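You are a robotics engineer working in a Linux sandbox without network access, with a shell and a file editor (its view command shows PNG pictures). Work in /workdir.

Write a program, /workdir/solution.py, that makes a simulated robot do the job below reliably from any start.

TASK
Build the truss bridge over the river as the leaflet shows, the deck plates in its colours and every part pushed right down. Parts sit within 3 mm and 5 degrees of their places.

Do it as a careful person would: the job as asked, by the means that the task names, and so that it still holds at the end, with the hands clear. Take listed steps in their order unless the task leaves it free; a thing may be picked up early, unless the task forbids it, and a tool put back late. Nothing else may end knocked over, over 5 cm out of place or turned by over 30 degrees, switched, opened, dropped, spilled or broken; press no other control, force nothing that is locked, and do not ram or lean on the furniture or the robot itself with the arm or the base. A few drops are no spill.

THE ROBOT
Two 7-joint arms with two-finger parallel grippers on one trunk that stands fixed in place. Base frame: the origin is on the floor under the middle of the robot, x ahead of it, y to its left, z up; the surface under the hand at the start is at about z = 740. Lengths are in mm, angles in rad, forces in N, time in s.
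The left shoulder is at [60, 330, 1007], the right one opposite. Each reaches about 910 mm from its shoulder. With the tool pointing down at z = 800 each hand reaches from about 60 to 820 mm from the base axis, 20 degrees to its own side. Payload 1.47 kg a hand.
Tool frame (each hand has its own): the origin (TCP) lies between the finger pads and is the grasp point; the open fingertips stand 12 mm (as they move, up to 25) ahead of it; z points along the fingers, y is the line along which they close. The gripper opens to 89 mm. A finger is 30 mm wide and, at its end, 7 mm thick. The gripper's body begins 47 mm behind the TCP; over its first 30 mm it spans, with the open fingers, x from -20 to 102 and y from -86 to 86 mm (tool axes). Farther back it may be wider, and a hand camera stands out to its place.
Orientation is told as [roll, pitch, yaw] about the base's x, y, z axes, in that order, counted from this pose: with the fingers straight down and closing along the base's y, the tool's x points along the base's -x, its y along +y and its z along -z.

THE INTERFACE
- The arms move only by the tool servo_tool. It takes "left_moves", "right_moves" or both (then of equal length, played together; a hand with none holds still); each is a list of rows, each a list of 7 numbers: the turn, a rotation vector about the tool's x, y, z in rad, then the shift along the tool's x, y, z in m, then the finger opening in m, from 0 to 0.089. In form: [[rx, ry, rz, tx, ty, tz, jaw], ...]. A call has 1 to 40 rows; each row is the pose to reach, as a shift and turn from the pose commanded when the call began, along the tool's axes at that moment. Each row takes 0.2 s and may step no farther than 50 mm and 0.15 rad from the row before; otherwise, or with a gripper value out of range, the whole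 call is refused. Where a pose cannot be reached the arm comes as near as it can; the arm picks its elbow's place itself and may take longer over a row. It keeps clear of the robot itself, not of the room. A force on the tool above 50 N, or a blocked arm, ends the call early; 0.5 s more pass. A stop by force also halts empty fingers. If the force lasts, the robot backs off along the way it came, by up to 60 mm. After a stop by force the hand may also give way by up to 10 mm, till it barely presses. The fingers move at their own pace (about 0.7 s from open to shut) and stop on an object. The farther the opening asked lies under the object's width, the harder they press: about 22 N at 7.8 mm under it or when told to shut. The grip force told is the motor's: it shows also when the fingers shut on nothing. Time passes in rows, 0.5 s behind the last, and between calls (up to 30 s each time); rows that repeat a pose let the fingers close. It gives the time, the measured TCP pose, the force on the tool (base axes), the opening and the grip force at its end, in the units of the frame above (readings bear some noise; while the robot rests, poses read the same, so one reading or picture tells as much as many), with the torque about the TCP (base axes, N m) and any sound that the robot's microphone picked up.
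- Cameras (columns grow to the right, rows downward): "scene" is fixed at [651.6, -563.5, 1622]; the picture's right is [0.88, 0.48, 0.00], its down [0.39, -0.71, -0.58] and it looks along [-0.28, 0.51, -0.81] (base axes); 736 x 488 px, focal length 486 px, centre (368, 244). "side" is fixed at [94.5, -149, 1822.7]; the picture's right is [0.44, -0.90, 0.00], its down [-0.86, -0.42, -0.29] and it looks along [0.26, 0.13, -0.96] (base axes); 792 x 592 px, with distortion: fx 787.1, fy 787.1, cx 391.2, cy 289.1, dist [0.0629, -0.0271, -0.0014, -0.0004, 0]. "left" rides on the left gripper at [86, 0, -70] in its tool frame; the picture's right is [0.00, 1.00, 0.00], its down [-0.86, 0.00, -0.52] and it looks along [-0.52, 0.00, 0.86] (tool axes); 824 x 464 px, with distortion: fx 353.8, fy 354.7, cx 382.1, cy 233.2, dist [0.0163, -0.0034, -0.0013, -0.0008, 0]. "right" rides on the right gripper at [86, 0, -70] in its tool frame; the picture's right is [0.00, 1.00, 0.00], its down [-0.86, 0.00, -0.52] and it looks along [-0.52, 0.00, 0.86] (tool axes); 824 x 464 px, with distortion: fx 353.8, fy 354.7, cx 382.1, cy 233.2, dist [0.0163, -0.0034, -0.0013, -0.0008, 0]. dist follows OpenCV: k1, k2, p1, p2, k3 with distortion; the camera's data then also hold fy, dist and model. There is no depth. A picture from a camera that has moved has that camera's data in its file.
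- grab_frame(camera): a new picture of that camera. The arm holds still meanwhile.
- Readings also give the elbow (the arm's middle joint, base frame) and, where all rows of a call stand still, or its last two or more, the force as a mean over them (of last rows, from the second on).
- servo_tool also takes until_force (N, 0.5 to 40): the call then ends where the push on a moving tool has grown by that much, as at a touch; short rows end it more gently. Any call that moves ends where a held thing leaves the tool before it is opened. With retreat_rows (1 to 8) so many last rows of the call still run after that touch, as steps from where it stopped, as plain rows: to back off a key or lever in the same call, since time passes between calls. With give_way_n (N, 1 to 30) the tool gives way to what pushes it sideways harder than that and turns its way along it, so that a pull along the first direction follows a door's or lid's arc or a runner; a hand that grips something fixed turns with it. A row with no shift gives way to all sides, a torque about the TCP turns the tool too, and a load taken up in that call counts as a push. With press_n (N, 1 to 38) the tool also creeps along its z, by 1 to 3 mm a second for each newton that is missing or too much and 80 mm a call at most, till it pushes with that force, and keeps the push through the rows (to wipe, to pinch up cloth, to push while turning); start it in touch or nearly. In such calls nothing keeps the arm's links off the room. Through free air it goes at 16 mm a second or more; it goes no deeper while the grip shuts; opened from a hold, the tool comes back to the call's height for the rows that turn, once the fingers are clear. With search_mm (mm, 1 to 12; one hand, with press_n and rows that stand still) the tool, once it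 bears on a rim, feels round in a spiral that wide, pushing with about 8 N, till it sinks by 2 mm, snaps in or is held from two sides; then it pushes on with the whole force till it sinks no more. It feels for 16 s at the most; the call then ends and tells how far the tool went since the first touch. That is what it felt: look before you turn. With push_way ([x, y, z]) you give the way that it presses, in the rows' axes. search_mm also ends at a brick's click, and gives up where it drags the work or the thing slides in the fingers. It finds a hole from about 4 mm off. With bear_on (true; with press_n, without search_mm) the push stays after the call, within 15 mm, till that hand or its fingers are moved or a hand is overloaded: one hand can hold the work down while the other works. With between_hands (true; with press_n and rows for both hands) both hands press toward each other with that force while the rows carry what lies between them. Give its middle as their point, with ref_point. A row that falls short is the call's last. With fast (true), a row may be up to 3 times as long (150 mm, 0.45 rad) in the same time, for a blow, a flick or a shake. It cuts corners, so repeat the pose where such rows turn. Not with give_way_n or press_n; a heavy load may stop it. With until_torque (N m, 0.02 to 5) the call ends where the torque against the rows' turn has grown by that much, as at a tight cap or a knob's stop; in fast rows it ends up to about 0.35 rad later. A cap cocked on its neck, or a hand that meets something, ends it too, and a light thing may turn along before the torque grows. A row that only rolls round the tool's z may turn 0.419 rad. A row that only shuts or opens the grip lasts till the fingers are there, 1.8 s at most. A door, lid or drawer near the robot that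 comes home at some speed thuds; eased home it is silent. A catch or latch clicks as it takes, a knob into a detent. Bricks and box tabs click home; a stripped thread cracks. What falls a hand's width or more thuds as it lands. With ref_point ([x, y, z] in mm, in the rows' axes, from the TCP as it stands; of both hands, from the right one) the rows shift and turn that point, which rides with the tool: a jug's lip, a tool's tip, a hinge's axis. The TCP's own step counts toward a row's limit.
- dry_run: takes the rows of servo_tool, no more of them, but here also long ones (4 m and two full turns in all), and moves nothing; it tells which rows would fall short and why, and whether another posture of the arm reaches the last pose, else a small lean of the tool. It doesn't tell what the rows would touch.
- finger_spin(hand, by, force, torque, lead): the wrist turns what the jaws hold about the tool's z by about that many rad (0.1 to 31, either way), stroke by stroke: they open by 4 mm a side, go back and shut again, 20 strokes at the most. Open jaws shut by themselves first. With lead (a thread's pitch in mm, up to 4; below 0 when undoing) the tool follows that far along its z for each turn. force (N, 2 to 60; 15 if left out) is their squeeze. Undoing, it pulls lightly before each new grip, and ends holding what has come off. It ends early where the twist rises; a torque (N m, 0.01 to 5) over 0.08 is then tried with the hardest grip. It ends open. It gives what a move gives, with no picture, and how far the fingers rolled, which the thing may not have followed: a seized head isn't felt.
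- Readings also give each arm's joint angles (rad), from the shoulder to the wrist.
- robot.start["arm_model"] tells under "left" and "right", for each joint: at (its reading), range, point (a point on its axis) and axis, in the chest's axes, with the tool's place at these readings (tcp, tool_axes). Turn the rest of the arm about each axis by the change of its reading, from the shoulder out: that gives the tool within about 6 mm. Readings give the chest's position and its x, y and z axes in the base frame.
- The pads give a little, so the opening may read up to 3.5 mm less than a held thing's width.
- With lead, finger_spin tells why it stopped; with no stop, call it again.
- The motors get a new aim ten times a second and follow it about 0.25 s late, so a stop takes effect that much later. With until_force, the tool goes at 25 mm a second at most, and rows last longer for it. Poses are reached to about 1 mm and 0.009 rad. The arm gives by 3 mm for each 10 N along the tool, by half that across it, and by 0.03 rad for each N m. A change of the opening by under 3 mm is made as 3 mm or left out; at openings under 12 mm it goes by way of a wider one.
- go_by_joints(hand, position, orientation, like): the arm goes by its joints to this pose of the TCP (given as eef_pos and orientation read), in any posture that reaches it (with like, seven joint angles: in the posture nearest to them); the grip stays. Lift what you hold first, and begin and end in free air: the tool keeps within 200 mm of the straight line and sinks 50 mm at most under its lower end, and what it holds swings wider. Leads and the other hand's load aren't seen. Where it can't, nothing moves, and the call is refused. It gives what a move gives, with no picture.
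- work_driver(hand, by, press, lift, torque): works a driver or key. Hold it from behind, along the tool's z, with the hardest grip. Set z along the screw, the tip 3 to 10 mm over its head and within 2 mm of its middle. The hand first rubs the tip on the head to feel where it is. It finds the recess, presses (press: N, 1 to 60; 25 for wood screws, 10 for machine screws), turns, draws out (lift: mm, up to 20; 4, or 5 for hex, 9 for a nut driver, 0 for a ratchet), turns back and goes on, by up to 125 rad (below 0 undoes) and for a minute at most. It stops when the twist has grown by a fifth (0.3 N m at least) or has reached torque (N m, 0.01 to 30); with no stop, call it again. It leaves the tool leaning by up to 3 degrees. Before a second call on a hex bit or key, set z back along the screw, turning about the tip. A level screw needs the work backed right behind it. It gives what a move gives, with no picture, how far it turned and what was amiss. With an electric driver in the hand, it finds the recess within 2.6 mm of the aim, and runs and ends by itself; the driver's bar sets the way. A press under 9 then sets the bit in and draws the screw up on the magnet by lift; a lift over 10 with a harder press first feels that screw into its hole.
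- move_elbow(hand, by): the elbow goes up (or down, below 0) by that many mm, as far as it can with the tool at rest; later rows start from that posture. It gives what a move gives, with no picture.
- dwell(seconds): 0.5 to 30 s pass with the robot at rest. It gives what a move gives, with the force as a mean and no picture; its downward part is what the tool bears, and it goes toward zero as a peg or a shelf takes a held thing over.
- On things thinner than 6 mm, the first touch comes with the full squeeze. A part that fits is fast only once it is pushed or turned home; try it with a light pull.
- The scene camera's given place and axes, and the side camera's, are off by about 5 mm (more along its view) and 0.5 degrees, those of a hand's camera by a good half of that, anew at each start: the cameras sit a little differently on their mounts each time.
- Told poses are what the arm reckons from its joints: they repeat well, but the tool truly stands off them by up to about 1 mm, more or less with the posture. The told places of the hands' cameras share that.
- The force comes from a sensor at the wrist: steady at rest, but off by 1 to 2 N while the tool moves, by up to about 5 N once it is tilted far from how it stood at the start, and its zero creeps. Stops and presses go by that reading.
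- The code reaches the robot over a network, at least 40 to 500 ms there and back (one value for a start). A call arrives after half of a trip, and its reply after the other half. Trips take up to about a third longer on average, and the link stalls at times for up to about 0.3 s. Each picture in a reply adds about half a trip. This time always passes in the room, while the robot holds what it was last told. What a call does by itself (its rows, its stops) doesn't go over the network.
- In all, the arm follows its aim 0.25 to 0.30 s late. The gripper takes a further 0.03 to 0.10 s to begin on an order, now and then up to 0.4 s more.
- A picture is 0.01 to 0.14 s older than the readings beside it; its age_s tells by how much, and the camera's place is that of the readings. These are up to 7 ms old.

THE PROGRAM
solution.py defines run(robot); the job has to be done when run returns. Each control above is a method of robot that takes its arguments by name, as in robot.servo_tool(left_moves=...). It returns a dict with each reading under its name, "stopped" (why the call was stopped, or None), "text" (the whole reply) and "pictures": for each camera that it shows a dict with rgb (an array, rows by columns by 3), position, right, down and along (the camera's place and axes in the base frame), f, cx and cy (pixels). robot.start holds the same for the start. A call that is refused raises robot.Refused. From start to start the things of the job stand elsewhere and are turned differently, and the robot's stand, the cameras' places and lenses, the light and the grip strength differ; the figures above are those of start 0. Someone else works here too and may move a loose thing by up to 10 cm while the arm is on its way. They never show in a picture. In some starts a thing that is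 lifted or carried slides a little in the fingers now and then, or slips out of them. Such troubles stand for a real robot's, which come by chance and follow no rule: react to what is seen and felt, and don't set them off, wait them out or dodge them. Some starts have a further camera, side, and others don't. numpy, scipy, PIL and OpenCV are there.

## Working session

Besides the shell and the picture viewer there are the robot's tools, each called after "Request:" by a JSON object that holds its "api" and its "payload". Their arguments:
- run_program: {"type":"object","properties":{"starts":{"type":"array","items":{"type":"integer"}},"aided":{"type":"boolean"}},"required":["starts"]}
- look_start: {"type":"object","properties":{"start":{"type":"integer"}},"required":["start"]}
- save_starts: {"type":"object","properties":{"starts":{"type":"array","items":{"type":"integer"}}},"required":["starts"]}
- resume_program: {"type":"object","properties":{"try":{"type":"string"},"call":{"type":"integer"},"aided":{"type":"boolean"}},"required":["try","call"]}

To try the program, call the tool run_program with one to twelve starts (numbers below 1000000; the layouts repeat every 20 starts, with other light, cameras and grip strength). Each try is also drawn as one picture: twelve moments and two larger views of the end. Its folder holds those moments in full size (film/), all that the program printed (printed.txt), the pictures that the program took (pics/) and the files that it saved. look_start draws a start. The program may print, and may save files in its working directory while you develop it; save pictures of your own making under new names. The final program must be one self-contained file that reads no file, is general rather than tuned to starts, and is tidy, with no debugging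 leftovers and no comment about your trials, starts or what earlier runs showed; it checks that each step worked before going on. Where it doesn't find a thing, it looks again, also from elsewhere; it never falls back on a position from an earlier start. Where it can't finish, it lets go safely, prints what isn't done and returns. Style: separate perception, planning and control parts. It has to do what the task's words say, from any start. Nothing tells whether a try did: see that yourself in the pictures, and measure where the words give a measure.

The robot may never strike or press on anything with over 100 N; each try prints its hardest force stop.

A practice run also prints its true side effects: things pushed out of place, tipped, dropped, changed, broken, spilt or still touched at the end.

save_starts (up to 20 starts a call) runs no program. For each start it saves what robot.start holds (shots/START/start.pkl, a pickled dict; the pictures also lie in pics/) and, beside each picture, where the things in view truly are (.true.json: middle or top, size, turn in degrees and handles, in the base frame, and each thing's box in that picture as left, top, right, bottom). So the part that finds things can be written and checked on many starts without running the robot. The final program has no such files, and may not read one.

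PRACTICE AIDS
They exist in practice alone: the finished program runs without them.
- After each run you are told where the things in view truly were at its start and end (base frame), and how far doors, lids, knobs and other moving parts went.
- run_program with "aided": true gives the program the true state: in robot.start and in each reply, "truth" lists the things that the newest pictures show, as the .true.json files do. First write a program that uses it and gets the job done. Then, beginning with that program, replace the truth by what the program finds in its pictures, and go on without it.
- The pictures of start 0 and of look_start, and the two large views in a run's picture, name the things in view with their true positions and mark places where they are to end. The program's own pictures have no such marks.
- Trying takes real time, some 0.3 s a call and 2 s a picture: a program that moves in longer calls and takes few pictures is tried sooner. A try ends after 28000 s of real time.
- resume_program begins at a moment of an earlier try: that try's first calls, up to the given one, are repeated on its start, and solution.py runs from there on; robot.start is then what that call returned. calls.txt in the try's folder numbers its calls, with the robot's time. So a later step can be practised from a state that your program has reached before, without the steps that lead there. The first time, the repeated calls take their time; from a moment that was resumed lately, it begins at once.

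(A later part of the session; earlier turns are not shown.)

```bash
cd /workdir && cat dev/e_plan.py
```

```text
# ----------------------------------------------------------------------------
# Planning: the order of building, grasps and routes
# ----------------------------------------------------------------------------

STANDOFF = 80.0


class Place:
    """Where a part goes. It sits by two points of its own on the places under it."""

    def __init__(self, shape, tint, position, yaw, seats):
        self.shape, self.tint, self.seats = shape, tint, seats
        self.nominal = pose(position, rot(EZ * yaw))
        self.part = None

    @property
    def name(self):
        kind = f"{self.tint} plate" if self.shape is PLATE else self.shape.name
        return f"the {kind} at ({self.nominal[0, 3]:.0f}, {self.nominal[1, 3]:.0f}) on the base"

    @property
    def supports(self):
        return list(dict.fromkeys(under for under, _ in self.seats))

    def goal(self):
        """The part's pose on the supports as they were last seen."""
        own = np.array([point for _, point in self.seats], float)
        found = np.array([apply(under.part.frame @ inverse(under.nominal) @ self.nominal, point)
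                          for under, point in self.seats])
        yaws = [np.arctan2(*(points[1] - points[0])[1::-1]) for points in (own, found)]
        axes = rot(EZ * (yaws[1] - yaws[0]))
        return pose(found.mean(0) - axes @ own.mean(0), axes)

    def turned_like(self, frame):
        """A part fits both ways round: gives the half turn, or none, that relates a pose to the goal."""
        return pose(axes=rot(EZ * np.pi * (frame[:3, 0] @ self.goal()[:3, 0] < 0)))

    def seats_well(self, frame, rise=2.5):
        """Whether a part at that pose is in its place and right down.

        Pegs and slots leave a part that is right down no room to be off sideways by a little.
        """
        errors = np.array([apply(frame @ self.turned_like(frame), point) - apply(self.goal(), point)
                           for _, point in self.seats])
        return np.abs(errors).max() < 5.5 and errors[:, 2].max() < rise and frame[2, 2] > np.cos(0.08)


def building_steps(base, tints):
    """The leaflet's steps in their order; each is a list of places."""
    ground, crosswise = Place(BASE, None, (0, 0, 0), 0, []), np.pi / 2
    ground.part = base
    piers = [Place(PIER, "wood", (x, 0, 27), crosswise, [(ground, (a, 0, -20)) for a in (-25, 25)])
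             for x in PIER_PLACES]
    girder = Place(GIRDER, "wood", (0, 0, 52), 0,
                   [(pier, (x, 0, -5)) for pier, x in zip(piers, PIER_PLACES)])
    plates = [Place(PLATE, tint, (x, 0, 62), 0, [(girder, (0, y, -5)) for y in (-14, 14)])
              for x, tint in zip(PLATE_PLACES, tints)]
    trusses = [Place(TRUSS, "wood", (0, y, 84.5), 0,
                     [(pier, (x, 0, -37.5)) for pier, x in zip(piers, PIER_PLACES)])
               for y in TRUSS_PLACES]
    ties = [Place(TIE, "wood", (x, 0, 124), crosswise,
                  [(truss, (y, 0, -2)) for truss, y in zip(trusses, TRUSS_PLACES)])
            for x in TIE_PLACES]
    return [piers, [girder], plates[2:4], plates[1::3], plates[::5], trusses[:1], trusses[1:],
            ties[::2], ties[1:2]]


class Grasp:
    """A way to hold a part. `hold` is the tool's pose in the part's frame."""

    def __init__(self, hold, width, cost):
        self.hold, self.width, self.cost = hold, width, cost


def pad_contact(shape, tip):
    """Where pads whose tips are at that pose would meet a part: its width between them,
    its middle, the area touched and the centre of that area. None if they do not grip."""
    points = apply(tip, grid(np.arange(-17, 17.1, 2), [0], np.arange(1, -36, -2)))
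    inside = (np.abs(apply(inverse(tip), points)[:, 0]) < 15.5) & (apply(inverse(tip), points)[:, 2] < 0)
    solids, across = shape.solids, tip[:3, 1]
    local = (points - solids.frames[:, None, :3, 3]) @ solids.frames[:, :3, :3]
    own_across = np.abs(across @ solids.frames[:, :3, :3])
    met = ((np.abs(local) < solids.halves[:, None]) | (own_across[:, None] > 0.9)).all(2)
    faces, areas = [], []
    for side in (-1, 1):
        extent = side * solids.frames[:, :3, 3] @ across + (own_across * solids.halves).sum(1)
        heights = np.where(met, extent[:, None], -np.inf).max(0)
        faces.append(heights.max())
        areas.append(inside & (heights > heights.max() - 0.3))
    both = areas[0] & areas[1]
    if both.sum() * 4 < 80:
        return None
    return sum(faces), (faces[1] - faces[0]) / 2, both.sum() * 4, points[both].mean(0)


@functools.cache
def grasps(shape, up):
    """The grasps of a part that has that face up, the surest first."""
    up, found = np.array(up), []
    thickness = shape.size @ np.abs(up)
    for across in np.vstack([np.eye(3), -np.eye(3)]):
        if abs(across @ up) > 0.5 or shape.size @ np.abs(across) > 76:
            continue
        side = np.cross(across, up)
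        length = min(shape.size @ np.abs(side), 130)
        for pitch, offset, share in itertools.product(
                np.radians(np.arange(-60, 61, 15)),
                (0, -0.15, 0.15, -0.25, 0.25, -0.35, 0.35, -0.42, 0.42), (1, 0.8, 0.62, 0.45, 0.3)):
            corner = 15 * abs(np.sin(pitch))
            depth = share * min(thickness - 1.5, 19 + corner)
            approach = -np.cos(pitch) * up - np.sin(pitch) * side
            tip = pose(offset * length * side + (thickness / 2 - depth + corner) * up,
                       np.array([np.cross(across, approach), across, approach]).T)
            contact = pad_contact(shape, tip)
            if contact:
                width, middle, area, centre = contact
                hold = nudged(tip, [0, middle, -finger_reach(width - 2), 0, 0, 0])
                lever = abs(centre @ side) * (0.04 if shape is not TIE else 0.02)
                found.append(Grasp(hold, width, 2 * abs(pitch) + lever + 300 / area + 2 * (1 - share)))
    return sorted(found, key=lambda grasp: grasp.cost)


def strut_grasps(face):
    """Grasps of a truss by a diagonal, from one face. They slant so that the hand can both
    take it up lying and hold it upright."""
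    found = []
    for strut, pitch, depth in itertools.product(TRUSS.solids.frames[2:6], (0.85, 0.7, 1.0), (8, 4.5, 2.2)):
        upward = strut[:3, 0] * np.sign(strut[2, 0])
        approach = -np.cos(pitch) * face - np.sin(pitch) * upward
        across = np.sin(pitch) * face - np.cos(pitch) * upward
        tip = pose(strut[:3, 3] - depth * face + 15 * across,
                   np.array([across, np.cross(approach, across), approach]).T)
        cost = 4 / depth + 2 * abs(pitch - 0.85) + 0.01 * abs(strut[0, 3])
        found.append(Grasp(backed(tip, finger_reach(7)), 9.0, cost))
    return sorted(found, key=lambda grasp: grasp.cost)


class Move:
    """One carry of a part, to its place in the bridge or to a spot on the board."""

    def __init__(self, hand, part, grasp, jaw, target, release, place):
        self.hand, self.part, self.grasp, self.jaw = hand, part, grasp, jaw
        self.target, self.release, self.place = target, release, place
        self.pick, self.width, self.origin = part.frame @ grasp.hold, grasp.width, part.frame


class Drag:
    """A slide of a part under the shut fingertips, to where it can be grasped."""

    def __init__(self, hand, part, pick, shift):
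        self.hand, self.part, self.pick, self.shift = hand, part, pick, shift
        self.jaw, self.width, self.origin = 0.0, 0.0, part.frame


def backed(tool, distance):
    return shifted(tool, -distance * tool[:3, 2])


class Planner:
    OUTSKIRTS = mirrored((505, 900, -185, 600, -18, 4), (560, 900, -185, 600, -18, 100))
    SPOTS = np.vstack([grid(range(200, 351, 25), range(-90, 151, 30), [0]),
                       grid((420, 460), range(-60, 181, 40), [0]), grid((0, 50, 100), [-95], [0])])

    def __init__(self, bench, chains):
        self.bench, self.chains = bench, chains
        self.outskirts = self.OUTSKIRTS.moved(bench.site)
        self.failed = []

    def hands_for(self, position):
        """The hands that may work at a position, the nearer first."""
        left = position[1] - self.bench.site[1, 3] * 0.7
        hands = HANDS if left > 0 else HANDS[::-1]
        return hands if abs(left) < 130 else hands[:1]

    def reach_cost(self, hand, tool):
        chain = self.chains[hand]
        joints = chain.posture(tool)
        if joints is None or chain.leeway(joints) < 0 or \
                chain.forearm(joints).clearance(self.bench.leaflet) < 15:
            return np.inf
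        return 2 * max(0, 0.2 - chain.leeway(joints)) + 3 * max(0, 0.35 - chain.wrist_bend(joints))

    def tool_cost(self, hand, tool, width, spares, obstacles):
        """What speaks against closing or opening the fingers at a pose, and the opening for it."""
        if tool[2, 2] > -0.45 or abs(tool[2, 1]) > 0.8 or \
                fingers(width).moved(tool).clearance(obstacles, 1) < 0.3:
            return np.inf, None
        options = []
        for rank, spare in enumerate(spares):
            jaw = min(width + spare, WIDEST)
            shape = gripper(jaw)
            swept = sum((shape.moved(backed(tool, back)) for back in (20, 45, STANDOFF)), shape.moved(tool))
            if swept.clearance(obstacles, 1) > 0.3:
                tight = shape.grown([2.5, 2.5, 0]).moved(tool).clearance(obstacles, 1) < 0
                options.append((0.5 * rank + 1.2 * tight + (swept.clearance(self.outskirts, 1) < 0), jaw))
                if not tight:
                    break
        if not options:
            return np.inf, None
        cost, jaw = min(options)
        cost += 3 * max(0, abs(tool[2, 1]) - 0.3)
        cost += 2 * sum(gap(tool, other)[0] < 10 and gap(tool, other)[1] < 0.2 for other in self.failed)
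        lift = np.clip(self.bench.table + 130 - tool[2, 3], 40, 90) * EZ
        stops = [tool, shifted(tool, lift), backed(tool, STANDOFF)]
        if tool[2, 2] > -0.95:
            stops.append(shifted(stops[2], lift / 2))
        return cost + 2 * max(self.reach_cost(hand, stop) for stop in stops), jaw

    def direct(self, part, place, limit):
        """The best single carry of a part into its place, if one costs less than the limit."""
        obstacles, goal = self.bench.obstacles(part), place.goal()
        goals = [goal, nudged(goal, [0, 0, 0, 0, 0, np.pi])]
        if part.shape is PLATE and part.frame[2, 2] < 0:
            part.frame = part.frame @ HALF_TURN
        lowest, best = limit, None
        for rank, hand in enumerate(self.hands_for(part.frame[:3, 3])):
            for grasp in grasps(part.shape, tuple(upper_face(part.frame))):
                if grasp.cost >= lowest:
                    break
                cost = grasp.cost + 0.5 * rank + 2 * np.arccos(np.clip(-grasp.hold[2, 2], -1, 1)) ** 2
                if cost >= lowest:
                    continue
                ends = [(*self.tool_cost(hand, goal @ grasp.hold, grasp.width, (12, 7), obstacles), goal)
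                        for goal in goals]
                end_cost, release, goal = min(ends, key=lambda end: end[0])
                if cost + end_cost >= lowest:
                    continue
                start_cost, jaw = self.tool_cost(hand, part.frame @ grasp.hold, grasp.width,
                                                 (18, 9), obstacles)
                if cost + end_cost + start_cost < lowest:
                    lowest = cost + end_cost + start_cost
                    best = Move(hand, part, grasp, jaw, goal, release, place)
        return best

    def free_poses(self, hand, part, up):
        """Poses on the board with that face up and room around them, the roomiest first."""
        side, standing, found = -self.chains[hand].side, self.bench.standing(part), []
        for spot, yaw in itertools.product(self.SPOTS * [side, 1, 1], np.arange(4) * np.pi / 4):
            frame = self.bench.site @ pose(spot + 40 * EZ, rot(EZ * yaw) @ align(up, EZ))
            frame = self.bench.laid_flat(part.shape, frame)
            room = Solids(frame, part.shape.size / 2).clearance(standing + self.bench.grounds[2], 45)
            if room > 14 and np.abs(self.bench.slope(part.shape, frame)).max() < 0.01:
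                found.append((room - 0.03 * np.hypot(abs(spot[0]) - 230, spot[1]), frame))
        found.sort(key=lambda item: -item[0])
        return [frame @ pose(axes=rot(up * turn)) for _, frame in found for turn in (0, np.pi)]

    def set_down(self, hand, grasp, poses, obstacles):
        """The carries with one grasp that end in one of some poses."""
        for target in poses:
            cost, release = self.tool_cost(hand, target @ grasp.hold, grasp.width, (20,), obstacles)
            if cost < 1.5:
                yield target, release

    def leads_on(self, part, frame, suits):
        before, part.frame = part.frame, frame
        suited = suits(part)
        part.frame = before
        return suited

    def dragged(self, part, suits):
        """A drag after which `suits` holds, or None."""
        obstacles, middle = self.bench.obstacles(part), part.frame[:3, 3]
        if part.shape is TRUSS:
            return None
        central = np.linalg.norm(part.solids.frames[:, :2, 3] - middle[:2], axis=1) < 12
        top = part.solids.corners()[central, :, 2].max()
        hand, touches = self.hands_for(middle)[0], []
        for lean, swing, turn in itertools.product((0.3, 0.55, -0.3, 0.85), (0, -0.6, 0.6), (0, np.pi)):
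            heading = self.chains[hand].bearing(middle) + swing
            tool = pose(middle, rot(EZ * heading) @ rot(-EY * lean) @ tool_axes(turn))
            corners = fingers(0).moved(tool).corners().reshape(-1, 3)
            tip = corners[corners[:, 2] < corners[:, 2].min() + 0.5].mean(0)
            touches.append(shifted(tool, [*middle[:2], top] - tip))
        touches = sorted(((self.tool_cost(hand, tool, 0, (4,), obstacles)[0] + 2 * tool[2, 2], tool)
                          for tool in touches), key=lambda touch: touch[0])
        for shift in np.vstack([far * spokes(8) for far in (45, 90, 140)]) @ self.bench.site[:3, :3].T:
            rooms = [part.solids.moved(pose(share * shift + 2 * EZ)).clearance(obstacles, 1)
                     for share in np.linspace(0, 1, 7)]
            if min(rooms) < min(rooms[0], 1) - 0.5:
                continue
            usable = [tool for cost, tool in touches[:4] if np.isfinite(
                cost + self.tool_cost(hand, shifted(tool, shift), 0, (4,), obstacles)[0])]
            if usable and self.leads_on(part, shifted(part.frame, shift), suits):
                return Drag(hand, part, usable[0], shift)
        return None

    def carrying_grasps(self, hand, part, ups, obstacles):
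        """The best few grasps with which a part can be set down with one of some faces up."""
        up, options, usable = upper_face(part.frame), [], []
        for grasp, new_up in itertools.product(grasps(part.shape, tuple(up)), ups):
            lean = np.arccos(np.clip(-grasp.hold[:3, 2] @ new_up, -1, 1))
            if lean < 1.1 and abs(grasp.hold[:3, 1] @ new_up) < 0.5:
                options.append((grasp.cost + 4 * lean ** 2 * (new_up @ up < 0.5), grasp, new_up))
        for cost, grasp, new_up in sorted(options, key=lambda option: option[0]):
            if len(usable) >= 6 and cost > usable[5][0]:
                break
            lowest = (gripper(grasp.width).moved(grasp.hold).corners() @ new_up).min()
            room = lowest - (part.shape.solids.corners() @ new_up).min()
            if room > 1:
                extra, jaw = self.tool_cost(hand, part.frame @ grasp.hold, grasp.width, (18, 9), obstacles)
                if np.isfinite(extra):
                    usable.append((cost + extra + (room < 2.5), grasp, new_up, jaw))
                    usable.sort(key=lambda option: option[0])
        return [option[1:] for option in usable[:6]]

    def staged(self, part, ups, suits):
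        """A carry to a free spot, with one of some faces up, after which `suits` holds."""
        obstacles = self.bench.obstacles(part)
        for hand in self.hands_for(part.frame[:3, 3]):
            free = {tuple(up): self.free_poses(hand, part, up)[:120] for up in ups}
            for grasp, up, jaw in self.carrying_grasps(hand, part, ups, obstacles):
                ends = self.set_down(hand, grasp, free[tuple(up)], obstacles)
                for target, release in itertools.islice(ends, 4):
                    if self.leads_on(part, target, suits):
                        return Move(hand, part, grasp, jaw, target, release, None)
        return None

    def righted(self, part):
        """The best carry of a fallen truss into a free slot, or None."""
        obstacles, options = self.bench.obstacles(part), []
        slots = [slot @ pose(axes=rot(EZ * turn)) for slot in self.bench.free_slots(TRUSS) for turn in (0, np.pi)]
        for hand, grasp in itertools.product(self.hands_for(part.frame[:3, 3]),
                                             strut_grasps(EY if part.frame[2, 1] > 0 else -EY)):
            cost, jaw = self.tool_cost(hand, part.frame @ grasp.hold, grasp.width, (12, 7), obstacles)
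            for slot in slots if np.isfinite(cost) else ():
                end_cost, release = self.tool_cost(hand, slot @ grasp.hold, grasp.width, (12,), obstacles)
                options.append((grasp.cost + cost + end_cost, Move(hand, part, grasp, jaw, slot, release, None)))
        cost, move = min(options, key=lambda option: option[0], default=(np.inf, None))
        return move if np.isfinite(cost) else None

    def towards(self, part, place):
        """The carry into its place, or one that tips a lying part on towards upright."""
        move, up = self.direct(part, place, 4.5), upper_face(part.frame)
        if move is None and part.shape is TRUSS and self.bench.slot_at(TRUSS, part.frame) is None:
            move = self.righted(part)
        if move is None and part.shape in (PIER, TIE) and up[2] < 0.5:
            move = self.staged(part, [EZ] if up[0] else [EX, -EX], lambda part: self.towards(part, place))
        return move

    def by_carrying(self, part, place):
        return (self.towards(part, place)
                or self.staged(part, [upper_face(part.frame)], lambda part: self.towards(part, place))
                or self.direct(part, place, 9))

    def making_room(self, part, suits):
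        """A move of a loose neighbour after which `suits` holds, or None."""
        for other in self.bench.loose():
            if other is not part and other.solids.clearance(part.solids, 70) < 70 and \
                    self.leads_on(other, shifted(other.frame, -1000 * EZ), suits):
                move = self.staged(other, [upper_face(other.frame)], suits) or self.dragged(other, suits)
                if move:
                    return move
        return None

    def plan(self, part, place):
        """The next thing to do to bring a part into its place, or None."""
        def suits(_):
            return self.by_carrying(part, place)

        return suits(part) or self.making_room(part, suits) or self.dragged(part, suits)

    def revise(self, move):
        """Adapts a move to the part's newly measured pose; tells whether it is still good."""
        distance, angle = gap(move.origin, move.part.frame)
        move.pick, move.origin = move.part.frame @ inverse(move.origin) @ move.pick, move.part.frame
        cost, _ = self.tool_cost(move.hand, move.pick, move.width, (move.jaw - move.width,),
                                 self.bench.obstacles(move.part))
        return distance < 10 and angle < 0.2 and np.isfinite(cost)

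    def lookouts(self, hand, target, distance, turn):
        """Tool poses from which the hand's camera sees a point: from above and from two sides."""
        chain, obstacles, found = self.chains[hand], self.bench.obstacles(), []
        for pitches in ((0.45, 0.2), (0, 0.2, 0.45), (0, 0.2, 0.45)):
            for pitch, yaw in itertools.product(pitches, np.array([3, 2, 6, 1, 5, 7, 4]) * np.pi / 4):
                yaw = chain.bearing(target) + chain.side * (yaw + turn)
                axes = tool_axes(yaw, pitch)
                eye = target - distance * axes @ CAMERA_SIGHT
                tool = pose(eye - axes @ CAMERA_SEAT, axes)
                if all(abs(wrap(yaw - other)) > 1.2 for other, _ in found) and \
                        gripper(WIDEST).moved(tool).clearance(obstacles) > 25 and \
                        not self.bench.leaflet.hide(target[None], eye)[0] and \
                        np.isfinite(self.reach_cost(hand, tool)):
                    found.append((yaw, tool))
                    break
        return [tool for _, tool in sorted(found, key=lambda item: chain.side * item[0])]

    def aside(self, hand, tool, opening):
        """A pose beside the given one for a second picture, or None."""
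        obstacles, ways = self.bench.obstacles(), (70 * tool[:3, 1], -70 * tool[:3, 1])
        for way, rise in itertools.product(sorted(ways, key=lambda way: way[0]), (10, 40)):
            poses = [shifted(tool, share * (way + rise * EZ)) for share in (0.3, 0.6, 1)]
            if all(gripper(opening).moved(stop).clearance(obstacles) > 12 for stop in poses) and \
                    np.isfinite(self.reach_cost(hand, poses[-1])):
                return poses[-1]
        return None

    def route(self, hand, start, joints, goal, load, obstacles, lowest):
        """Poses to pass on the way to a goal: up, across and down. `load` rides on the tool."""
        chain, options = self.chains[hand], []

        def room(first, stops):
            poses = [first] + chain.path(first, joints, stops, 20, 0.15)
            return min(load.moved(tool).clearance(obstacles, 15) for tool in poses), poses

        def raised(tool, height):
            return shifted(tool, EZ * max(0, height - load.moved(tool).corners()[..., 2].min()))

        for height, bulge in itertools.product(self.bench.table + np.arange(lowest, 300, 20), (0, 70, -70, 140)):
            ends = raised(start, height), raised(goal, height)
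            across, poses = room(ends[0], ends[1:])
            stops = [*ends, goal]
            if bulge:
                stops.insert(1, shifted(poses[len(poses) // 2], -bulge * self.bench.site[:3, 1]))
                across, poses = room(ends[0], stops[1:3])
            if across < 3 or not all(chain.reaches(tool) for tool in poses[4::4] + poses[-1:]):
                continue
            if all(room(low, [high])[0] > min(3, room(low, [low])[0] - 1)
                   for low, high in zip((start, goal), ends)):
                if across >= 15:
                    return stops
                options.append((across, stops))
        return max(options, key=lambda option: option[0])[1] if options else None
```

```bash
cd /workdir && cat dev/r_bench.py && cat dev/z_dev.py && cat v/t8.py v/fin.py v/j4.py v/res.py
```

```text
class Part:
    def __init__(self, shape, tint, frame):
        self.shape, self.tint, self.frame = shape, tint, frame
        self.seated = self.stuck = False

    @property
    def solids(self):
        return self.shape.solids.moved(self.frame)


def mirrored(*spans):
    return Solids.spanning(*[(side * x0, side * x1, *rest) for x0, x1, *rest in spans
                             for side in (-1, 1)])


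class Bench:
    """What is known of the workplace.

    The site frame lies in the middle of the base, with x along the bridge and y away
    from the robot.
    """

    GROUNDS = Solids.spanning((-800, 800, -172, 800, -60, -18), (-380, 380, -130, 180, -18, -7),
                              (-160, 160, -55, 55, -7, 7))
    FITTINGS = mirrored(
        (142, 166, 56, 64, -7, 2), (142, 166, -64, -56, -7, 2),
        (161, 168, 38, 64, -7, 2), (161, 168, -64, -38, -7, 2),
        (217, 227, 64.5, 135.5, -7, 4), (242, 252, 64.5, 135.5, -7, 4),
        (217, 252, 64.5, 74, -7, 4), (217, 252, 126, 135.5, -7, 4),
        (87, 123, 92, 98.5, -7, 6), (87, 123, 107.5, 148.5, -7, 6), (87, 123, 157.5, 164, -7, 6))
    # Room is left for what belongs to the work at the neighbouring places of the table.
    NEIGHBOURS = Solids.spanning((-660, -449, 96, 332, -18, 23), (-660, -440, 366, 590, -18, 85),
                                 (476, 1000, 270, 336, -18, 108), (630, 1050, 380, 600, -18, 250))
    LEAFLET = Solids(pose(axes=PLAN_ON_LEAFLET[:3, :3]) @ pose((0, 153, -3)), (212, 155, 4)) + \
        Solids.spanning((-212, 212, 50, 195, 0, 90), (-212, 212, 100, 195, 90, 175),
                        (-212, 212, 150, 195, 175, 265))
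    RACK = [pose((0, y, 43.5)) for y in (103, 153)]
    # The credit needed to take a part for found, to go on believing in it, and to follow it.
    FOUND, STILL_THERE, FOLLOWED = 0.53, 0.45, 0.38

    def __init__(self, site):
        self.site = site
        self.grounds = self.GROUNDS.moved(site)
        self.fittings = (self.FITTINGS + self.NEIGHBOURS).moved(site)
        self.leaflet = Solids()
        self.slots = {k: (TRUSS, site @ slot) for k, slot in enumerate(self.RACK)}
        self.parts = [Part(shape, "wood", frame) for shape, frame in self.slots.values()]
        self.refuted = []

    @property
    def table(self):
        return self.site[2, 3] - 18

    def standing(self, *left_out):
        """Everything that stands on the table, board and base, but for some parts."""
        return sum((part.solids for part in self.parts if part not in left_out),
                   self.fittings + self.leaflet)

    def obstacles(self, *left_out):
        return self.grounds + self.standing(*left_out)

    def floors(self):
        """The level surfaces on which a loose part may lie, the lowest first."""
        decks = [part.solids[0].grown([0, 2, 9]) for part in self.parts
                 if part.seated and part.shape is GIRDER]
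        return sum(decks, self.grounds)

    def ground(self, view, pixels, height):
        """The points that the pixels show at a height over a floor; NaN out of the work area."""
        floors = self.floors()
        points = view.on_level(pixels, self.table + height)
        for level in floors.frames[1:, 2, 3] + floors.halves[1:, 2]:
            higher = view.on_level(pixels, level + height)
            above = floors.height(higher) > level - 1
            points[above] = higher[above]
        local = apply(inverse(self.site), points)
        points[(np.abs(local[:, :2] - [0, 170]) > [600, 345]).any(1)] = np.nan
        return points

    def slot_at(self, shape, frame):
        """The slot, in the rack or in the bridge, in which a part at that pose about stands."""
        return next((slot for kind, slot in self.slots.values() if kind is shape
                     and (np.abs(frame[:3, 3] - slot[:3, 3]) < [7, 7, 15]).all()
                     and frame[2, 2] > 0.95 and abs(frame[:3, 0] @ slot[:3, 0]) > 0.98), None)

    def free_slots(self, shape):
        return [slot for kind, slot in self.slots.values()
                if kind is shape and all(gap(part.frame, slot)[0] > 10 for part in self.parts)]

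    def laid_flat(self, shape, frame):
        """The nearest pose in which a part lies on one of its faces, or sits in its slot."""
        up, floors, slot = upper_face(frame), self.floors(), self.slot_at(shape, frame)
        floors = floors[floors.frames[:, 2, 3] < max(frame[2, 3], self.table)]
        level = max(floors.height(frame[None, :3, 3])[0], self.table)
        height = level - (shape.solids.corners() @ up).min() if slot is None else slot[2, 3]
        return pose([*frame[:2, 3], height], align(frame[:3, :3] @ up, EZ) @ frame[:3, :3])

    def slope(self, shape, frame):
        """The tilt (a rotation vector) that the ground under a part would give it."""
        points = apply(frame, grid(*[np.linspace(-0.5, 0.5, 7)] * 3) * (shape.size + 4))
        heights = np.maximum((self.grounds + self.fittings).height(points), self.table)
        terms = np.c_[points[:, :2] - frame[:2, 3], np.ones(len(points))]
        rise_x, rise_y, _ = np.linalg.lstsq(terms, heights, rcond=None)[0]
        return np.array([rise_y, -rise_x, 0])

    def locate(self, views, part, reach):
        """Fits a loose part, lying flat if the pictures allow it; gives its credit and pose."""
        shape, blockers, obstacles = part.shape, self.standing(part), self.obstacles(part)
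        reaches = (reach, reach * 2 // 3, 4, 3, 2, 2)

        def trial(start, spread, bonus, sunk):
            frame = fit(views, shape, start, spread, reaches, blockers, part.tint)
            slotted = self.slot_at(shape, frame) is not None
            room = 0 if slotted else shape.solids.moved(frame).clearance(obstacles)
            if not -sunk < room < 7 or np.isinf(self.grounds.height(frame[None, :3, 3])[0]):
                return 0.0, frame
            bonus += 0.02 * (frame[2, 2] > 0.7) - 0.02 * max(0, abs(room) - 2)
            return credit(views, shape, part.tint, frame, blockers) + bonus, frame

        flat, free = [5, 5, 0.05, 1e-4, 1e-4, 0.2], [5, 5, 3, 0.15, 0.15, 0.2]
        laid = self.laid_flat(shape, part.frame)
        trials = [trial(laid, flat, 0.04 if self.slot_at(shape, laid) is None else 0.08, 2.5)]
        slope = self.slope(shape, laid)
        if trials[0][0] < 0.7 or np.abs(slope).max() > 0.01:
            trials.append(trial(part.frame, free, 0, 9))
        if np.abs(slope).max() > 0.05:
            for gain in (0.8, 1.6):
                leaning = pose(laid[:3, 3], rot(gain * slope) @ laid[:3, :3])
                leaning[2, 3] -= min(0, shape.solids.moved(leaning).clearance(self.grounds))
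                trials.append(trial(leaning, free, 0, 9))
        return max(trials, key=lambda item: item[0])

    def rough_poses(self, views, shape, tint, spot):
        """Where the pictures may show a part, the likeliest first.

        Around a spot, if one is given, it may also lean on other parts or lie on them.
        """
        def possible(frame, slack):
            return -6 - slack < shape.solids.moved(frame).clearance(obstacles, 9 + slack) < 9 + slack

        obstacles, ignored = self.obstacles(), self.standing() + self.grounds[2]
        rough = [slot for slot in self.free_slots(shape) if showing(views, slot)]
        if spot is not None:
            region, ignored = Solids(pose([*spot[:2], self.table + 80]), (180, 180, 80)), self.leaflet
            known = sum((part.solids for part in self.parts if part.shape in (shape, TRUSS)), Solids())
            rough += rummage(views, SKETCHES[shape], tint, region, known, possible)
        level = [item for view in views for item in
                 scan(view, SKETCHES[shape], tint, stances(shape), self.ground, ignored)]
        return rough + [frame for score, frame in sorted(level, key=lambda item: -item[0]) if score > 0.6]

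    def exposure(self, views, part):
        """The share of a part's edges that the two clearest of some views show."""
        others, shares = self.standing(part), [0, 0]
        for view in views:
            points = part.shape.edges(part.frame, view.eye)[0]
            shares.append((view.shows(points) & ~others.hide(points, view.eye)).mean())
        return np.mean(sorted(shares)[-2:])

    def candidates(self, views, shape, tint, spot):
        """The parts of one kind that the pictures may show, with their credits."""
        tried, found, trials_left = [], [], 10 if spot is None else 32
        for frame in self.rough_poses(views, shape, tint, spot):
            if not trials_left:
                break
            rivals = [gap(part.frame, frame)[0] for worth, part in found
                      if worth > self.FOUND and part.solids.clearance(shape.solids.moved(frame)) < 0]
            if min(rivals, default=0) > 15 or any(
                    np.abs(frame[:3, 3] - other[:3, 3]).max() < 6 and
                    np.abs(np.diag(frame[:3, :3].T @ other[:3, :3])).min() > 0.95 for other in tried):
                continue
            tried.append(frame)
            trials_left -= not rivals
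            for twin in [pose(), *TWINS.get(shape, [])]:
                part = Part(shape, tint, frame @ twin)
                worth, part.frame = self.locate(showing(views, frame) or views, part, 7)
                worth -= 0.05 * sum(shape is other.shape and gap(part.frame, other.frame)[0] < 8
                                    for other in self.refuted)
                if spot is not None:
                    worth -= 0.8 * max(0, 0.8 - self.exposure(views, part))
                found.append((worth, part))
        return sorted(found, key=lambda item: -item[0])

    def loose(self):
        return [part for part in self.parts if not part.seated]

    def lacking(self, kit):
        """How many parts of each kind are yet to be found. One that can't be moved may be a mirage."""
        found = Counter((part.shape, part.tint) for part in self.parts if not part.stuck)
        return Counter(kit) - found

    def forget(self, part):
        self.parts.remove(part)
        self.refuted.append(part)

    def confirm(self, views, part, reach):
        """Refits a loose part, also in the poses that look alike; tells whether it shows."""
        before, trials = part.frame, []
        for other in [pose(), *LOOKALIKES.get(part.shape, [])]:
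            part.frame = before @ other
            trials.append(self.locate(views, part, reach))
        worth, frame = max(trials, key=lambda item: item[0])
        part.frame = frame if worth > self.STILL_THERE else before
        return worth > self.STILL_THERE

    def follow(self, views, part, spread, axes, starts):
        """Refits a part that need not lie flat, from several poses; tells whether it shows."""
        blockers, trials = self.standing(part), []
        for start in starts:
            frame = fit(views, part.shape, start, spread, (12, 8, 6, 5, 4, 3, 2), blockers, part.tint, axes)
            trials.append((credit(views, part.shape, part.tint, frame, blockers), frame))
        worth, frame = max(trials, key=lambda item: item[0])
        part.frame = frame if worth > self.FOLLOWED else part.frame
        return worth > self.FOLLOWED

    def follow_in_hand(self, views, part, tool):
        """Refits a part between the fingers, where it may have slid down or pivoted."""
        pivots = [tool @ pose(axes=rot(EY * angle)) @ inverse(tool) for angle in (0, -0.04, 0.04, -0.12, 0.12)]
        starts = [shifted(pivot @ part.frame, -slide * EZ) for pivot in pivots for slide in (0, 5, 10)]
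        return self.follow(views, part, [2.5, 0.4, 4, 0.01, 0.06, 0.01], tool[:3, :3], starts)

    def follow_released(self, views, part):
        """Refits a part that was let go in its place, where it may stand too high."""
        starts = [shifted(part.frame, rise * EZ) for rise in (0, 6)]
        return self.follow(views, part, [2, 2, 3, 0.04, 0.04, 0.04], np.eye(3), starts)

    def follow_seated(self, views, part, height):
        """Refits a part of the bridge, which has a little play at its known height."""
        level = pose([*part.frame[:2, 3], self.site[2, 3] + height],
                     align(part.frame[:3, 2], EZ) @ part.frame[:3, :3])
        part.frame = fit(views, part.shape, level, [1.2, 1.2, 0.6, 0.002, 0.002, 0.015], (5, 3, 2, 2),
                         self.standing(part), part.tint)

    def in_full_view(self, views, part):
        points = apply(part.frame, grid(*[(-0.4, 0.4)] * 2, [0.4]) * part.shape.size)
        others = self.standing(part)
        return [view for view in views
                if (view.shows(points) & ~others.hide(points, view.eye)).mean() > 0.7]

    def refresh(self, views, part):
        """Refits the loose parts around one, which may be in the fingers' way."""
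        for other in self.loose():
            if other is not part and other.solids.clearance(part.solids, 45) < 45:
                seeing = self.in_full_view(views, other)
                if seeing:
                    worth, frame = self.locate(seeing, other, 9)
                    other.frame = frame if worth > self.FOUND else other.frame

    def update(self, views, kit, spot=None):
        """Forgets the loose parts that have gone and looks for all that are missing."""
        for part in self.loose():
            seeing = self.in_full_view(views, part)
            if seeing and not self.confirm(seeing, part, 7):
                self.parts.remove(part)
        for (shape, tint), missing in self.lacking(kit).items():
            for worth, part in self.candidates(views, shape, tint, spot):
                if missing and worth > self.FOUND and \
                        all(gap(part.frame, other.frame)[0] > 10 for other in self.parts) and \
                        all(part.solids.clearance(other.solids) > -5 for other in self.loose()):
                    self.parts.append(part)
                    missing -= 1


# ---- development tracing (not part of the final program) ----
import pickle as _pk, time as _time, traceback as _tb, builtins as _bi
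np.set_printoptions(precision=1, suppress=True, linewidth=200)
_out = None; _B = [None]; _last = {}; _calls = []; _states = []
def _log(*a):
    global _out
    if _out is None: _out = open(_OUT, 'w')
    _bi.print('%6.1f' % _last.get('t', 0), '#%d' % len(_calls), *a, file=_out, flush=True)
def print(*a):
    _log('PRINT', *a); _bi.print('%.0f' % _last.get('t', 0), str(a[0])[:70])
_OUT = 'out.txt'
_DROPS = dict(pier=0.1, girder=0.15, plate=0.06, truss=0.45, tie=0.35); _armed = []; _dropped = []; _rng = []
def _arm_drop(s, move):
    if not _rng: _rng.append(np.random.default_rng(int(1000 * abs(s.arms['left'].cast[0] + s.arms['right'].seat[0, 3])) % 99991))
    r, name = _rng[0], move.part.shape.name; _armed.clear()
    if r.random() < _DROPS.get(name, 0) and _dropped.count(name) < (2 if name in ('plate', 'tie') else 1): _armed.extend([0 if r.random() < 0.12 else 1, r.random(), name, move.width])
def _sabotage(k):
    if not _armed or not _B[0].held: return False
    key = [a for a in k if a.endswith('_moves')][0]; rows = k[key]
    if np.abs(np.array(rows)[:, :6]).max() < 1e-4: return False
    if _armed[0]: _armed[0] -= 1; return False
    cut = int(_armed[1] * len(rows)); wide = min(89, _armed[3] + 14) / 1000
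    k[key] = rows[:cut] + [[*rows[min(cut + i, len(rows) - 1)][:6], wide] for i in (0, 1, 2)]
    k[key] = k[key][:40]; _log('DROP', _armed[2], cut, 'of', len(rows)); _dropped.append(_armed[2]); _armed.clear(); return True
class _Robot:
    def __init__(s, r): s.r = r; s.start = r.start; s.Refused = r.Refused
    def __getattr__(s, n):
        def call(**k):
            dropping = n == 'servo_tool' and _sabotage(k)
            try:
                rep = getattr(s.r, n)(**k)
                if dropping: rep['stopped'] = 'INJECTED: the held thing left the tool; the commanded pose is now the measured one'
            except s.Refused as e:
                _calls.append((n, k, str(e))); _log('REFUSED', n, e); raise
            light = dict(rep); light['pictures'] = {c: {a: b for a, b in p.items() if a != 'rgb'} for c, p in (rep.get('pictures') or {}).items()}
            _calls.append((n, k, light)); _last.update(rep)
            if rep.get('stopped') and 'changed by as much' not in rep['stopped']: _log('   STOP', rep['stopped'][:150])
            for l in rep.get('text', '').split('\n'):
                if n != 'grab_frame' and l and not l.startswith(('left_', 'right_', 'chest', 't:', 'truth', 'stopped', 'stops so', 'left joints', 'right joints', 'head pan')): _log('   TXT', l[:170])
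            return rep
        return call
_NAMES = {'base': 'river base', 'pier': 'bridge pier', 'girder': 'pegged girder', 'plate': 'deck plate', 'truss': 'side truss', 'tie': 'notched tie'}
def _centre(shape, frame):
    c = shape.solids.corners().reshape(-1, 3); return apply(frame, (c.min(0) + c.max(0)) / 2)
def _err(part, frame=None):
    frame = part.frame if frame is None else frame
    T = [t for t in _last.get('truth') or [] if t['name'] == _NAMES[part.shape.name]]
    c = _centre(part.shape, frame); s = '%s %s at %s tilt %.1f' % (part.tint, part.shape.name, c, np.degrees(np.arccos(np.clip(frame[2, 2], -1, 1))))
    if T:
        t = min(T, key=lambda t: np.linalg.norm(t['centre'] - c)); s += ' | err %s truetilt %s' % (c - t['centre'], t['tilt'])
    return s
def _wrap(cls, name, after=None, before=None):
    old = getattr(cls, name)
    def new(self, *a, **k):
        if before: before(self, *a, **k)
        t0 = _time.process_time(); r = old(self, *a, **k); _last['cpu'] = _time.process_time() - t0
        if after: after(self, r, *a, **k)
        return r
    setattr(cls, name, new)
_cr = []
_credit = credit
def credit(*a, **k):
    c = _credit(*a, **k); _cr.append(c); return c
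def _clear(*a, **k): _cr.clear()
def _best(): return '%.2f' % max(_cr, default=0)
def _snap(arm, view):
    b = _B[0]
    _states.append(dict(call=len(_calls), hand=arm.hand, seat=arm.seat, cast=arm.cast, tool=arm.pose, opening=arm.opening, site=b.bench and b.bench.site, leaflet=b.bench and (b.bench.leaflet.frames, b.bench.leaflet.halves),
                        held=b.held and (b.bench.parts.index(b.held[0]), b.held[1]),
                        slots=[(k.name, f) for k, f in b.bench.slots.values()] if b.bench else [], parts=[(p.shape.name, p.tint, p.frame, p.seated) for p in (b.bench.parts if b.bench else [])]))
_wrap(Arm, 'look', _snap)
_wrap(Arm, 'raise_elbow', lambda s, r: np.abs(_last['j'] - s.joints).max() > 0.02 and _log('   elbow', np.round(_last['j'], 2).tolist(), np.round(s.joints, 2).tolist()), lambda s: _last.update(j=s.joints))
_wrap(Bench, 'confirm', lambda s, r, v, p, reach: _log('  confirm', r, _best(), _err(p)), _clear)
_wrap(Bench, 'follow', lambda s, r, v, p, *a: _log('  follow', r, _best(), _err(p)), _clear)
_wrap(Bench, 'follow_seated', lambda s, r, v, p, h: _log('   seated', _err(p)))
_wrap(Bench, 'candidates', lambda s, r, v, sh, t, th: _log('  candidates', sh.name, t, th is not None, '%.0fs' % _last['cpu'], [('%.2f' % c, p.frame[:3, 3].round().tolist()) for c, p in r[:6]]))
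_wrap(Bench, 'update', lambda s, r, *a, **k: [_log('  known', _err(p)) for p in s.loose()])
_wrap(Builder, 'calibrate_camera', lambda s, r, arm, *a: _log('cal', arm.hand, r[:3, 3], arm.seat[:3, 3], (100 * arm.cast).round()))
_wrap(Builder, 'read_leaflet', lambda s, r, v: _log('leaflet', r, s.bench.leaflet.frames[0, :3, 3]))
_wrap(Builder, 'lower', lambda s, r, t: _log('  lowered %.1f' % r, 'F', _last[s.arm.hand + '_wrist_force'], 'off', (s.arm.pose - t @ s.held[1])[:3, 3], np.degrees(rotvec(s.arm.pose[:3, :3] @ (t @ s.held[1])[:3, :3].T))))
_wrap(Arm, 'press', lambda s, r, f, p, **k: _log('  pressed', k, s.pose[:3, 3] - _last['p0'], 'F', _last[s.hand + '_wrist_force']), lambda s, *a, **k: _last.update(p0=s.pose[:3, 3]))
_wrap(Place, 'seats_well', lambda s, r, f, *a: _log('  seats', r, [(apply(f @ s.turned_like(f), q) - apply(s.goal(), q)).round(1).tolist() for _, q in s.seats]))
def _move(s, m, *a):
    _log(type(m).__name__, m.hand, _err(m.part), 'pick', m.pick[:3, 3], m.pick[:3, 2].round(2).tolist(), 'jaw %.0f' % m.jaw, getattr(m, 'place', None) and m.place.name)
_wrap(Builder, 'approach', None, _move)
_wrap(Builder, 'pick_up', lambda s, r, m: _log('  picked', s.arm.opening, _last[s.arm.hand + '_finger_force'], 'to', m.target[:3, 3]))
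_wrap(Builder, 'pick_up', None, _arm_drop)
_wrap(Builder, 'feel_height', lambda s, r, arm, site: _log('felt %.1f (seen %.1f)' % (r[2, 3], site[2, 3])))
_calibrate = calibrate
def calibrate(views, seat, frame):
    r = _calibrate(views, seat, frame); _log('support %.2f' % r[0]); return r
_wrap(Builder, '__init__', lambda s, r, robot: _B.__setitem__(0, s))
_run = run
def run(robot):
    t0 = _time.process_time()
    try: _run(_Robot(robot))
    except Exception:
        _log(_tb.format_exc()); _bi.print(_tb.format_exc()[-600:])
    finally:
        _log('cpu %.0f' % (_time.process_time() - t0))
        if _OUT == 'out.txt':
            start = dict(robot.start); start['pictures'] = {}
            _pk.dump((start, _calls, _states), open('trace.pkl', 'wb'))
# offline planner test on the true layouts
import sys,time,json; sys.path.insert(0,'dev'); sys.path.insert(0,'.')
from data import *
use(globals(),'a_geom','b_shape','b_kit','p_view','q_find','r_bench','c_kin','e_plan')
def world(s):
    S=pickle.load(open(f'shots/{s}/start.pkl','rb')); seen={}
    ch={h:Chain(S['arm_model'][h],pose(S['chest position'],np.array(S['chest axes']).T)) for h in HANDS}
    for f in glob.glob(f'shots/{s}/pics/*.true.json'):
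        T=json.load(open(f)); T=T if isinstance(T,list) else T.get('things',T)
        for t in T: seen[t['name'],tuple(t['centre'])]=t
    T=list(seen.values()); B=pose([t for t in T if t['name']=='river base'][0]['centre'],rot(-EZ*np.pi/2))
    b=Bench(B); b.parts=[]; lf=pickle.load(open('v/leaflets.pkl','rb')).get(s); b.leaflet=b.LEAFLET.moved(pose([*lf['centre'][:2],740],rot(EZ*np.radians(lf['yaw'])))@pose([0,-96.5,0]) if lf else B@pose((0,203,-18)))
    for t in T:
        if t['name'] not in NAME or t['name']=='river base': continue
        sh=globals()[NAME[t['name']]]; f=true_pose(t)
        if sh is TRUSS: f[2,3]+=37.5
        if t['tilt']>60: f=f@pose(axes=rot(EX*np.pi/2))
        elif t['tilt']>3:
            sl=b.slope(sh,f)
            if np.linalg.norm(sl)>0.01: f[:3,:3]=rot(unit(sl)*np.radians(t['tilt']))@f[:3,:3]
            f[2,3]-=min(0,sh.solids.moved(f).clearance(b.grounds))
        b.parts.append(Part(sh,'wood',f))
    for side in(1,-1):
        for p,c in zip(sorted([p for p in b.parts if p.shape is PLATE],key=lambda p:side*p.frame[1,3])[:3],PLATE_TINTS): p.tint=c
    return b,ch
if __name__=='__main__':
  for s in range(int(sys.argv[1]),20,int(sys.argv[2])):
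    b,ch=world(s); P=Planner(b,ch); out=[]; t0=time.time(); tr=0
    for step in building_steps(Part(BASE,None,b.site),['red','yellow','blue','blue','yellow','red']):
        for place in step:
            part=min([p for p in b.loose() if p.shape is place.shape and p.tint==place.tint],key=lambda p:gap(p.frame,place.goal())[0])
            txt=''
            for k in range(5):
                m=P.plan(part,place)
                if isinstance(m,Drag): txt+=' DRAG%s %s'%(m.shift,m.pick[:3,2]); part.frame=shifted(part.frame,m.shift); continue
                if m is None: txt+=' NONE@%s'%apply(inverse(b.site),part.frame[:3,3]).round(); part.frame=place.goal(); break
                e=m.target@m.grasp.hold; t1=time.time()
                load=gripper(m.grasp.width)+part.shape.solids.moved(inverse(m.grasp.hold))
                r=P.route(m.hand,shifted(m.pick,30*EZ),ch[m.hand].posture(m.pick),shifted(e,30*EZ),load,b.obstacles(part),50); tr+=time.time()-t1
                lean=lambda T:round(np.degrees(np.arccos(-T[2,2])))
                if k or not m.place or lean(e)>3 or r is None or m.grasp.cost>2.2 or m.jaw-m.grasp.width<10: txt+=' [%s %d>%d w%.0f+%.0f c%.1f %s]'%(m.hand[0],lean(m.pick),lean(e),m.grasp.width,m.jaw-m.grasp.width,m.grasp.cost,'NOROUTE' if r is None else '')
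                part.frame=m.target
                if m.place: break
            part.frame=place.goal(); part.seated=True; place.part=part
            if txt: out.append(part.shape.name+txt)
    print(s,'%.0fs/%.0fs'%(time.time()-t0,tr),'; '.join(out),flush=True)
import sys; sys.path.insert(0,'/workdir/dev')
from tr import *
NOM={'bridge pier':[(0,y,785) for y in(-105,105)],'pegged girder':[(0,0,814)],'deck plate':[(0,y,820) for y in PLATE_PLACES],'side truss':[(x,0,839) for x in(-31,31)],'notched tie':[(0,y,882) for y in TIE_PLACES]}
for run in sorted(sum((glob.glob(f'runs/{p}_start*') for p in sys.argv[1:]),[])):
    T=Trace(run[5:]); bases=[]; last={}
    for n in T.states:
        for t in T.truth(n):
            if t['name']=='river base':
                b=(*t['centre'][:2],t['yaw'])
                if not bases or bases[-1][1]!=b: bases.append((n,b))
    B=np.array([*bases[0][1][:2],0])
    for n in T.states:
        for t in T.truth(n):
            for k,p in enumerate(NOM.get(t['name'],[])):
                d=t['centre']-B-p
                if np.abs(d).max()<6: last[t['name'],k]=d[:2].astype(int).tolist()
    print(run[5:],'base',[(n,np.subtract(b,bases[0][1]).astype(int).tolist()) for n,b in bases[1:]],*[name.split()[1][:2]+str([last.get((name,k)) for k in range(len(NOM[name]))]).replace(' ','').replace('],[',' ').replace('[','').replace(']','') for name in NOM])
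import sys; sys.path.insert(0,'dev')
from tr import *
for run in sys.argv[1:]:
  T=Trace(run)
  for n,(name,kw,r) in enumerate(T.calls):
    if name=='servo_tool' and kw.get('press_n')==10 and n+5<len(T.calls):
        h='left' if 'left_moves' in kw else 'right'; P=lambda m:np.array(T.calls[m][2][h+'_eef_pos']); F=lambda m:T.calls[m][2][h+'_wrist_force']
        ro,pi,ya=r[h+'_orientation']; R=tool_axes(ya,pi,ro); rows=np.array(T.calls[n+2][1].get(h+'_moves',[[0]*7]))
        x=T.states[n+2]; nm=x['parts'][x['held'][0]][0]
        g=[t['centre'][:2] for t in T.truth(n+2) if 'girder' in t['name']]; g2=[t['centre'][:2] for t in T.truth(n+6) if 'girder' in t['name']]
        print(n+1,h[0],nm,'F',F(n),'cmd',(R@rows[-1,3:6]*1000)[:2].round(1),'moved',(P(n+2)-P(n)).round(1),'F',F(n+2),'open',(P(n+3)-P(n+2)).round(1),g,g2)
# res.py run call [extra.py]: builds solution.py that resumes with the state of a trace at the last picture up to `call`
import sys,os,base64,subprocess; sys.path.insert(0,'/workdir/dev')
from tr import *
T=Trace(sys.argv[1]); n=max(m for m in T.states if m<=int(sys.argv[2])); x=T.states[n]
start={k:v for k,v in T.start.items() if k in('arm_model','chest position','chest axes')}
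parts=list(x['parts'])
if x['held']: parts.pop(x['held'][0])
state=dict(start=start,seat={h:T.final(h)['seat'] for h in HANDS},cast={h:T.final(h)['cast'] for h in HANDS},site=x['site'],leaflet=x['leaflet'],parts=parts,hand=x['hand'])
subprocess.run(['./mk.sh','dev'],cwd='/workdir')
open('/workdir/solution.py','a').write('''
import base64 as _b64
_S = _pk.loads(_b64.b64decode(%r))
_init = Builder.__init__
def _resumed(s, robot):
    pic = dict(right=[0, 1, 0], down=[1, 0, 0], along=[0, 0, -1], position=[0, 0, 0])
    robot.start = {**_S['start'], **robot.start, 'pictures': {h: pic for h in HANDS}}
    _init(s, robot)
def _prepare(s):
    for h, a in s.arms.items(): a.seat, a.cast = _S['seat'][h], _S['cast'][h]
    s.arm = s.arms[_S['hand']]; b = s.bench = Bench(_S['site']); b.leaflet = Solids(*_S['leaflet']); b.parts = []
    s.planner = Planner(b, {h: a.chain for h, a in s.arms.items()})
    s.steps = building_steps(Part(BASE, None, b.site), ['red', 'yellow', 'blue', 'blue', 'yellow', 'red'])
    s.kit = sorted(((p.shape, p.tint) for st in s.steps for p in st), key=lambda k: (PLATE, TRUSS, GIRDER, PIER, TIE).index(k[0]))
    for name, tint, f, seated in _S['parts']:
        p = Part(globals()[name.upper()], tint, f); p.seated = seated; b.parts.append(p)
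        for pl in sum(s.steps, []):
            if seated and pl.shape is p.shape and gap(f, b.site @ pl.nominal)[0] < 8: pl.part = p
    b.slots.update({pl: (pl.shape, pl.goal()) for pl in s.open_places()})
    s.doubt = s.arm.pose[:3, 3]
Builder.__init__, Builder.prepare = _resumed, _prepare
''' % base64.b64encode(pickle.dumps(state)).decode() + (open(sys.argv[3]).read() if len(sys.argv)>3 else ''))
```

```bash
cd /workdir && export OMP_NUM_THREADS=1 OPENBLAS_NUM_THREADS=1 && (timeout 560 python v/t8.py 0 2 > v/t8a.txt 2>&1 & timeout 560 python v/t8.py 1 2 > v/t8b.txt 2>&1; wait); cat v/t8a.txt v/t8b.txt
```

```text
0 6s/2s girder [l 0>0 w46+9 c1.2 ]; plate [r 9>15 w50+18 c2.7 ]; tie [l 15>15 w12+18 c1.4 ]; tie [r 0>0 w12+18 c3.7 ]
2 4s/2s girder [l 0>0 w46+9 c1.2 ]; tie [r 15>15 w12+9 c3.0 ] [r 0>0 w12+18 c0.7 ]
4 4s/2s girder [l 0>0 w46+9 c1.2 ]; plate [r 15>15 w50+18 c3.2 ]; tie [l 0>0 w12+9 c2.1 ] [l 0>0 w12+18 c0.7 ]; tie [r 15>15 w12+18 c1.4 ]
6 8s/2s pier [l 30>60 w49+18 c3.0 ] [l 45>45 w32+18 c2.1 ]; pier [r 45>45 w40+18 c4.2 ] [r 60>30 w32+18 c2.6 ]; girder [r 0>0 w46+9 c1.2 ]; tie [l 30>30 w12+18 c2.8 ] [l 0>0 w12+18 c0.7 ]
8 6s/2s girder [r 0>0 w46+9 c1.2 ]; plate [r 0>0 w42+18 c2.0 ] [r 0>0 w50+18 c1.2 ]; tie [r 15>15 w12+9 c3.2 ]; tie [l 0>0 w12+18 c3.7 ]
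10 5s/2s girder [r 0>0 w46+9 c1.2 ]; tie [l 15>15 w12+9 c3.6 ] [l 0>0 w12+18 c0.7 ]; tie [r 15>15 w12+18 c1.4 ]
12 3s/2s girder [l 0>0 w46+9 c1.2 ]; tie [l 0>0 w12+9 c0.7 ]
14 117s/2s tie [l 0>0 w16+18 c2.3 ] [l 30>60 w16+18 c3.7 ] [l 60>30 w12+18 c4.7 ] [l 0>0 w12+18 c0.7 ]
16 6s/2s plate [l 15>15 w50+18 c2.5 ]; plate [l 0>0 w50+9 c1.2 ]; plate [r 7>15 w50+18 c2.5 ]; tie [r 0>0 w16+9 c3.7 ] [r 30>60 w16+18 c3.3 ] [r 60>30 w12+18 c3.6 ] [r 0>0 w12+18 c0.7 ]
18 2s/2s girder [l 0>0 w46+9 c1.2 ]; tie [l 15>15 w12+18 c1.4 ]
1 4s/2s girder [l 0>0 w46+9 c1.2 ]; tie [l 0>0 w12+9 c0.7 ]
3 6s/2s girder [r 0>0 w46+9 c1.2 ]; plate [r 6>15 w42+18 c3.0 ] [r 0>0 w50+18 c1.2 ]; tie [l 0>0 w12+9 c1.9 ]; tie [r 15>15 w12+9 c1.4 ]
5 3s/2s girder [l 25>0 w46+18 c2.3 ]; tie [l 0>0 w12+9 c1.9 ]; tie [r 15>15 w12+18 c2.3 ]
7 4s/2s pier [r 45>45 w40+18 c5.2 ] [r 60>30 w32+18 c2.6 ]; girder [l 0>0 w46+9 c1.2 ]
9 7s/2s pier [l 30>60 w49+18 c3.7 ] [l 30>60 w32+18 c1.6 ] [l 0>0 w32+18 c0.5 ]; girder [l 0>0 w46+9 c1.2 ]
11 13s/2s girder [l 0>0 w46+9 c1.2 ]; plate DRAG[ 0. 45.  0.] [ 0.6  -0.45 -0.66] [l 15>15 w50+18 c2.5 ]
13 2s/2s 
15 4s/2s pier [r 60>30 w40+18 c4.2 ] [r 60>30 w32+18 c2.6 ]; girder [l 0>0 w46+9 c1.2 ]; tie [r 45>30 w12+18 c2.4 ]
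17 2s/2s girder [l 0>0 w46+9 c1.2 ]; tie [r 0>0 w12+9 c0.7 ]
19 7s/2s pier [l 0>0 w49+18 c2.3 ] [l 60>30 w49+18 c4.3 ] [l 60>30 w32+18 c2.5 ] [l 0>0 w32+18 c0.5 ]; girder [l 0>0 w46+9 c1.2 ]
```

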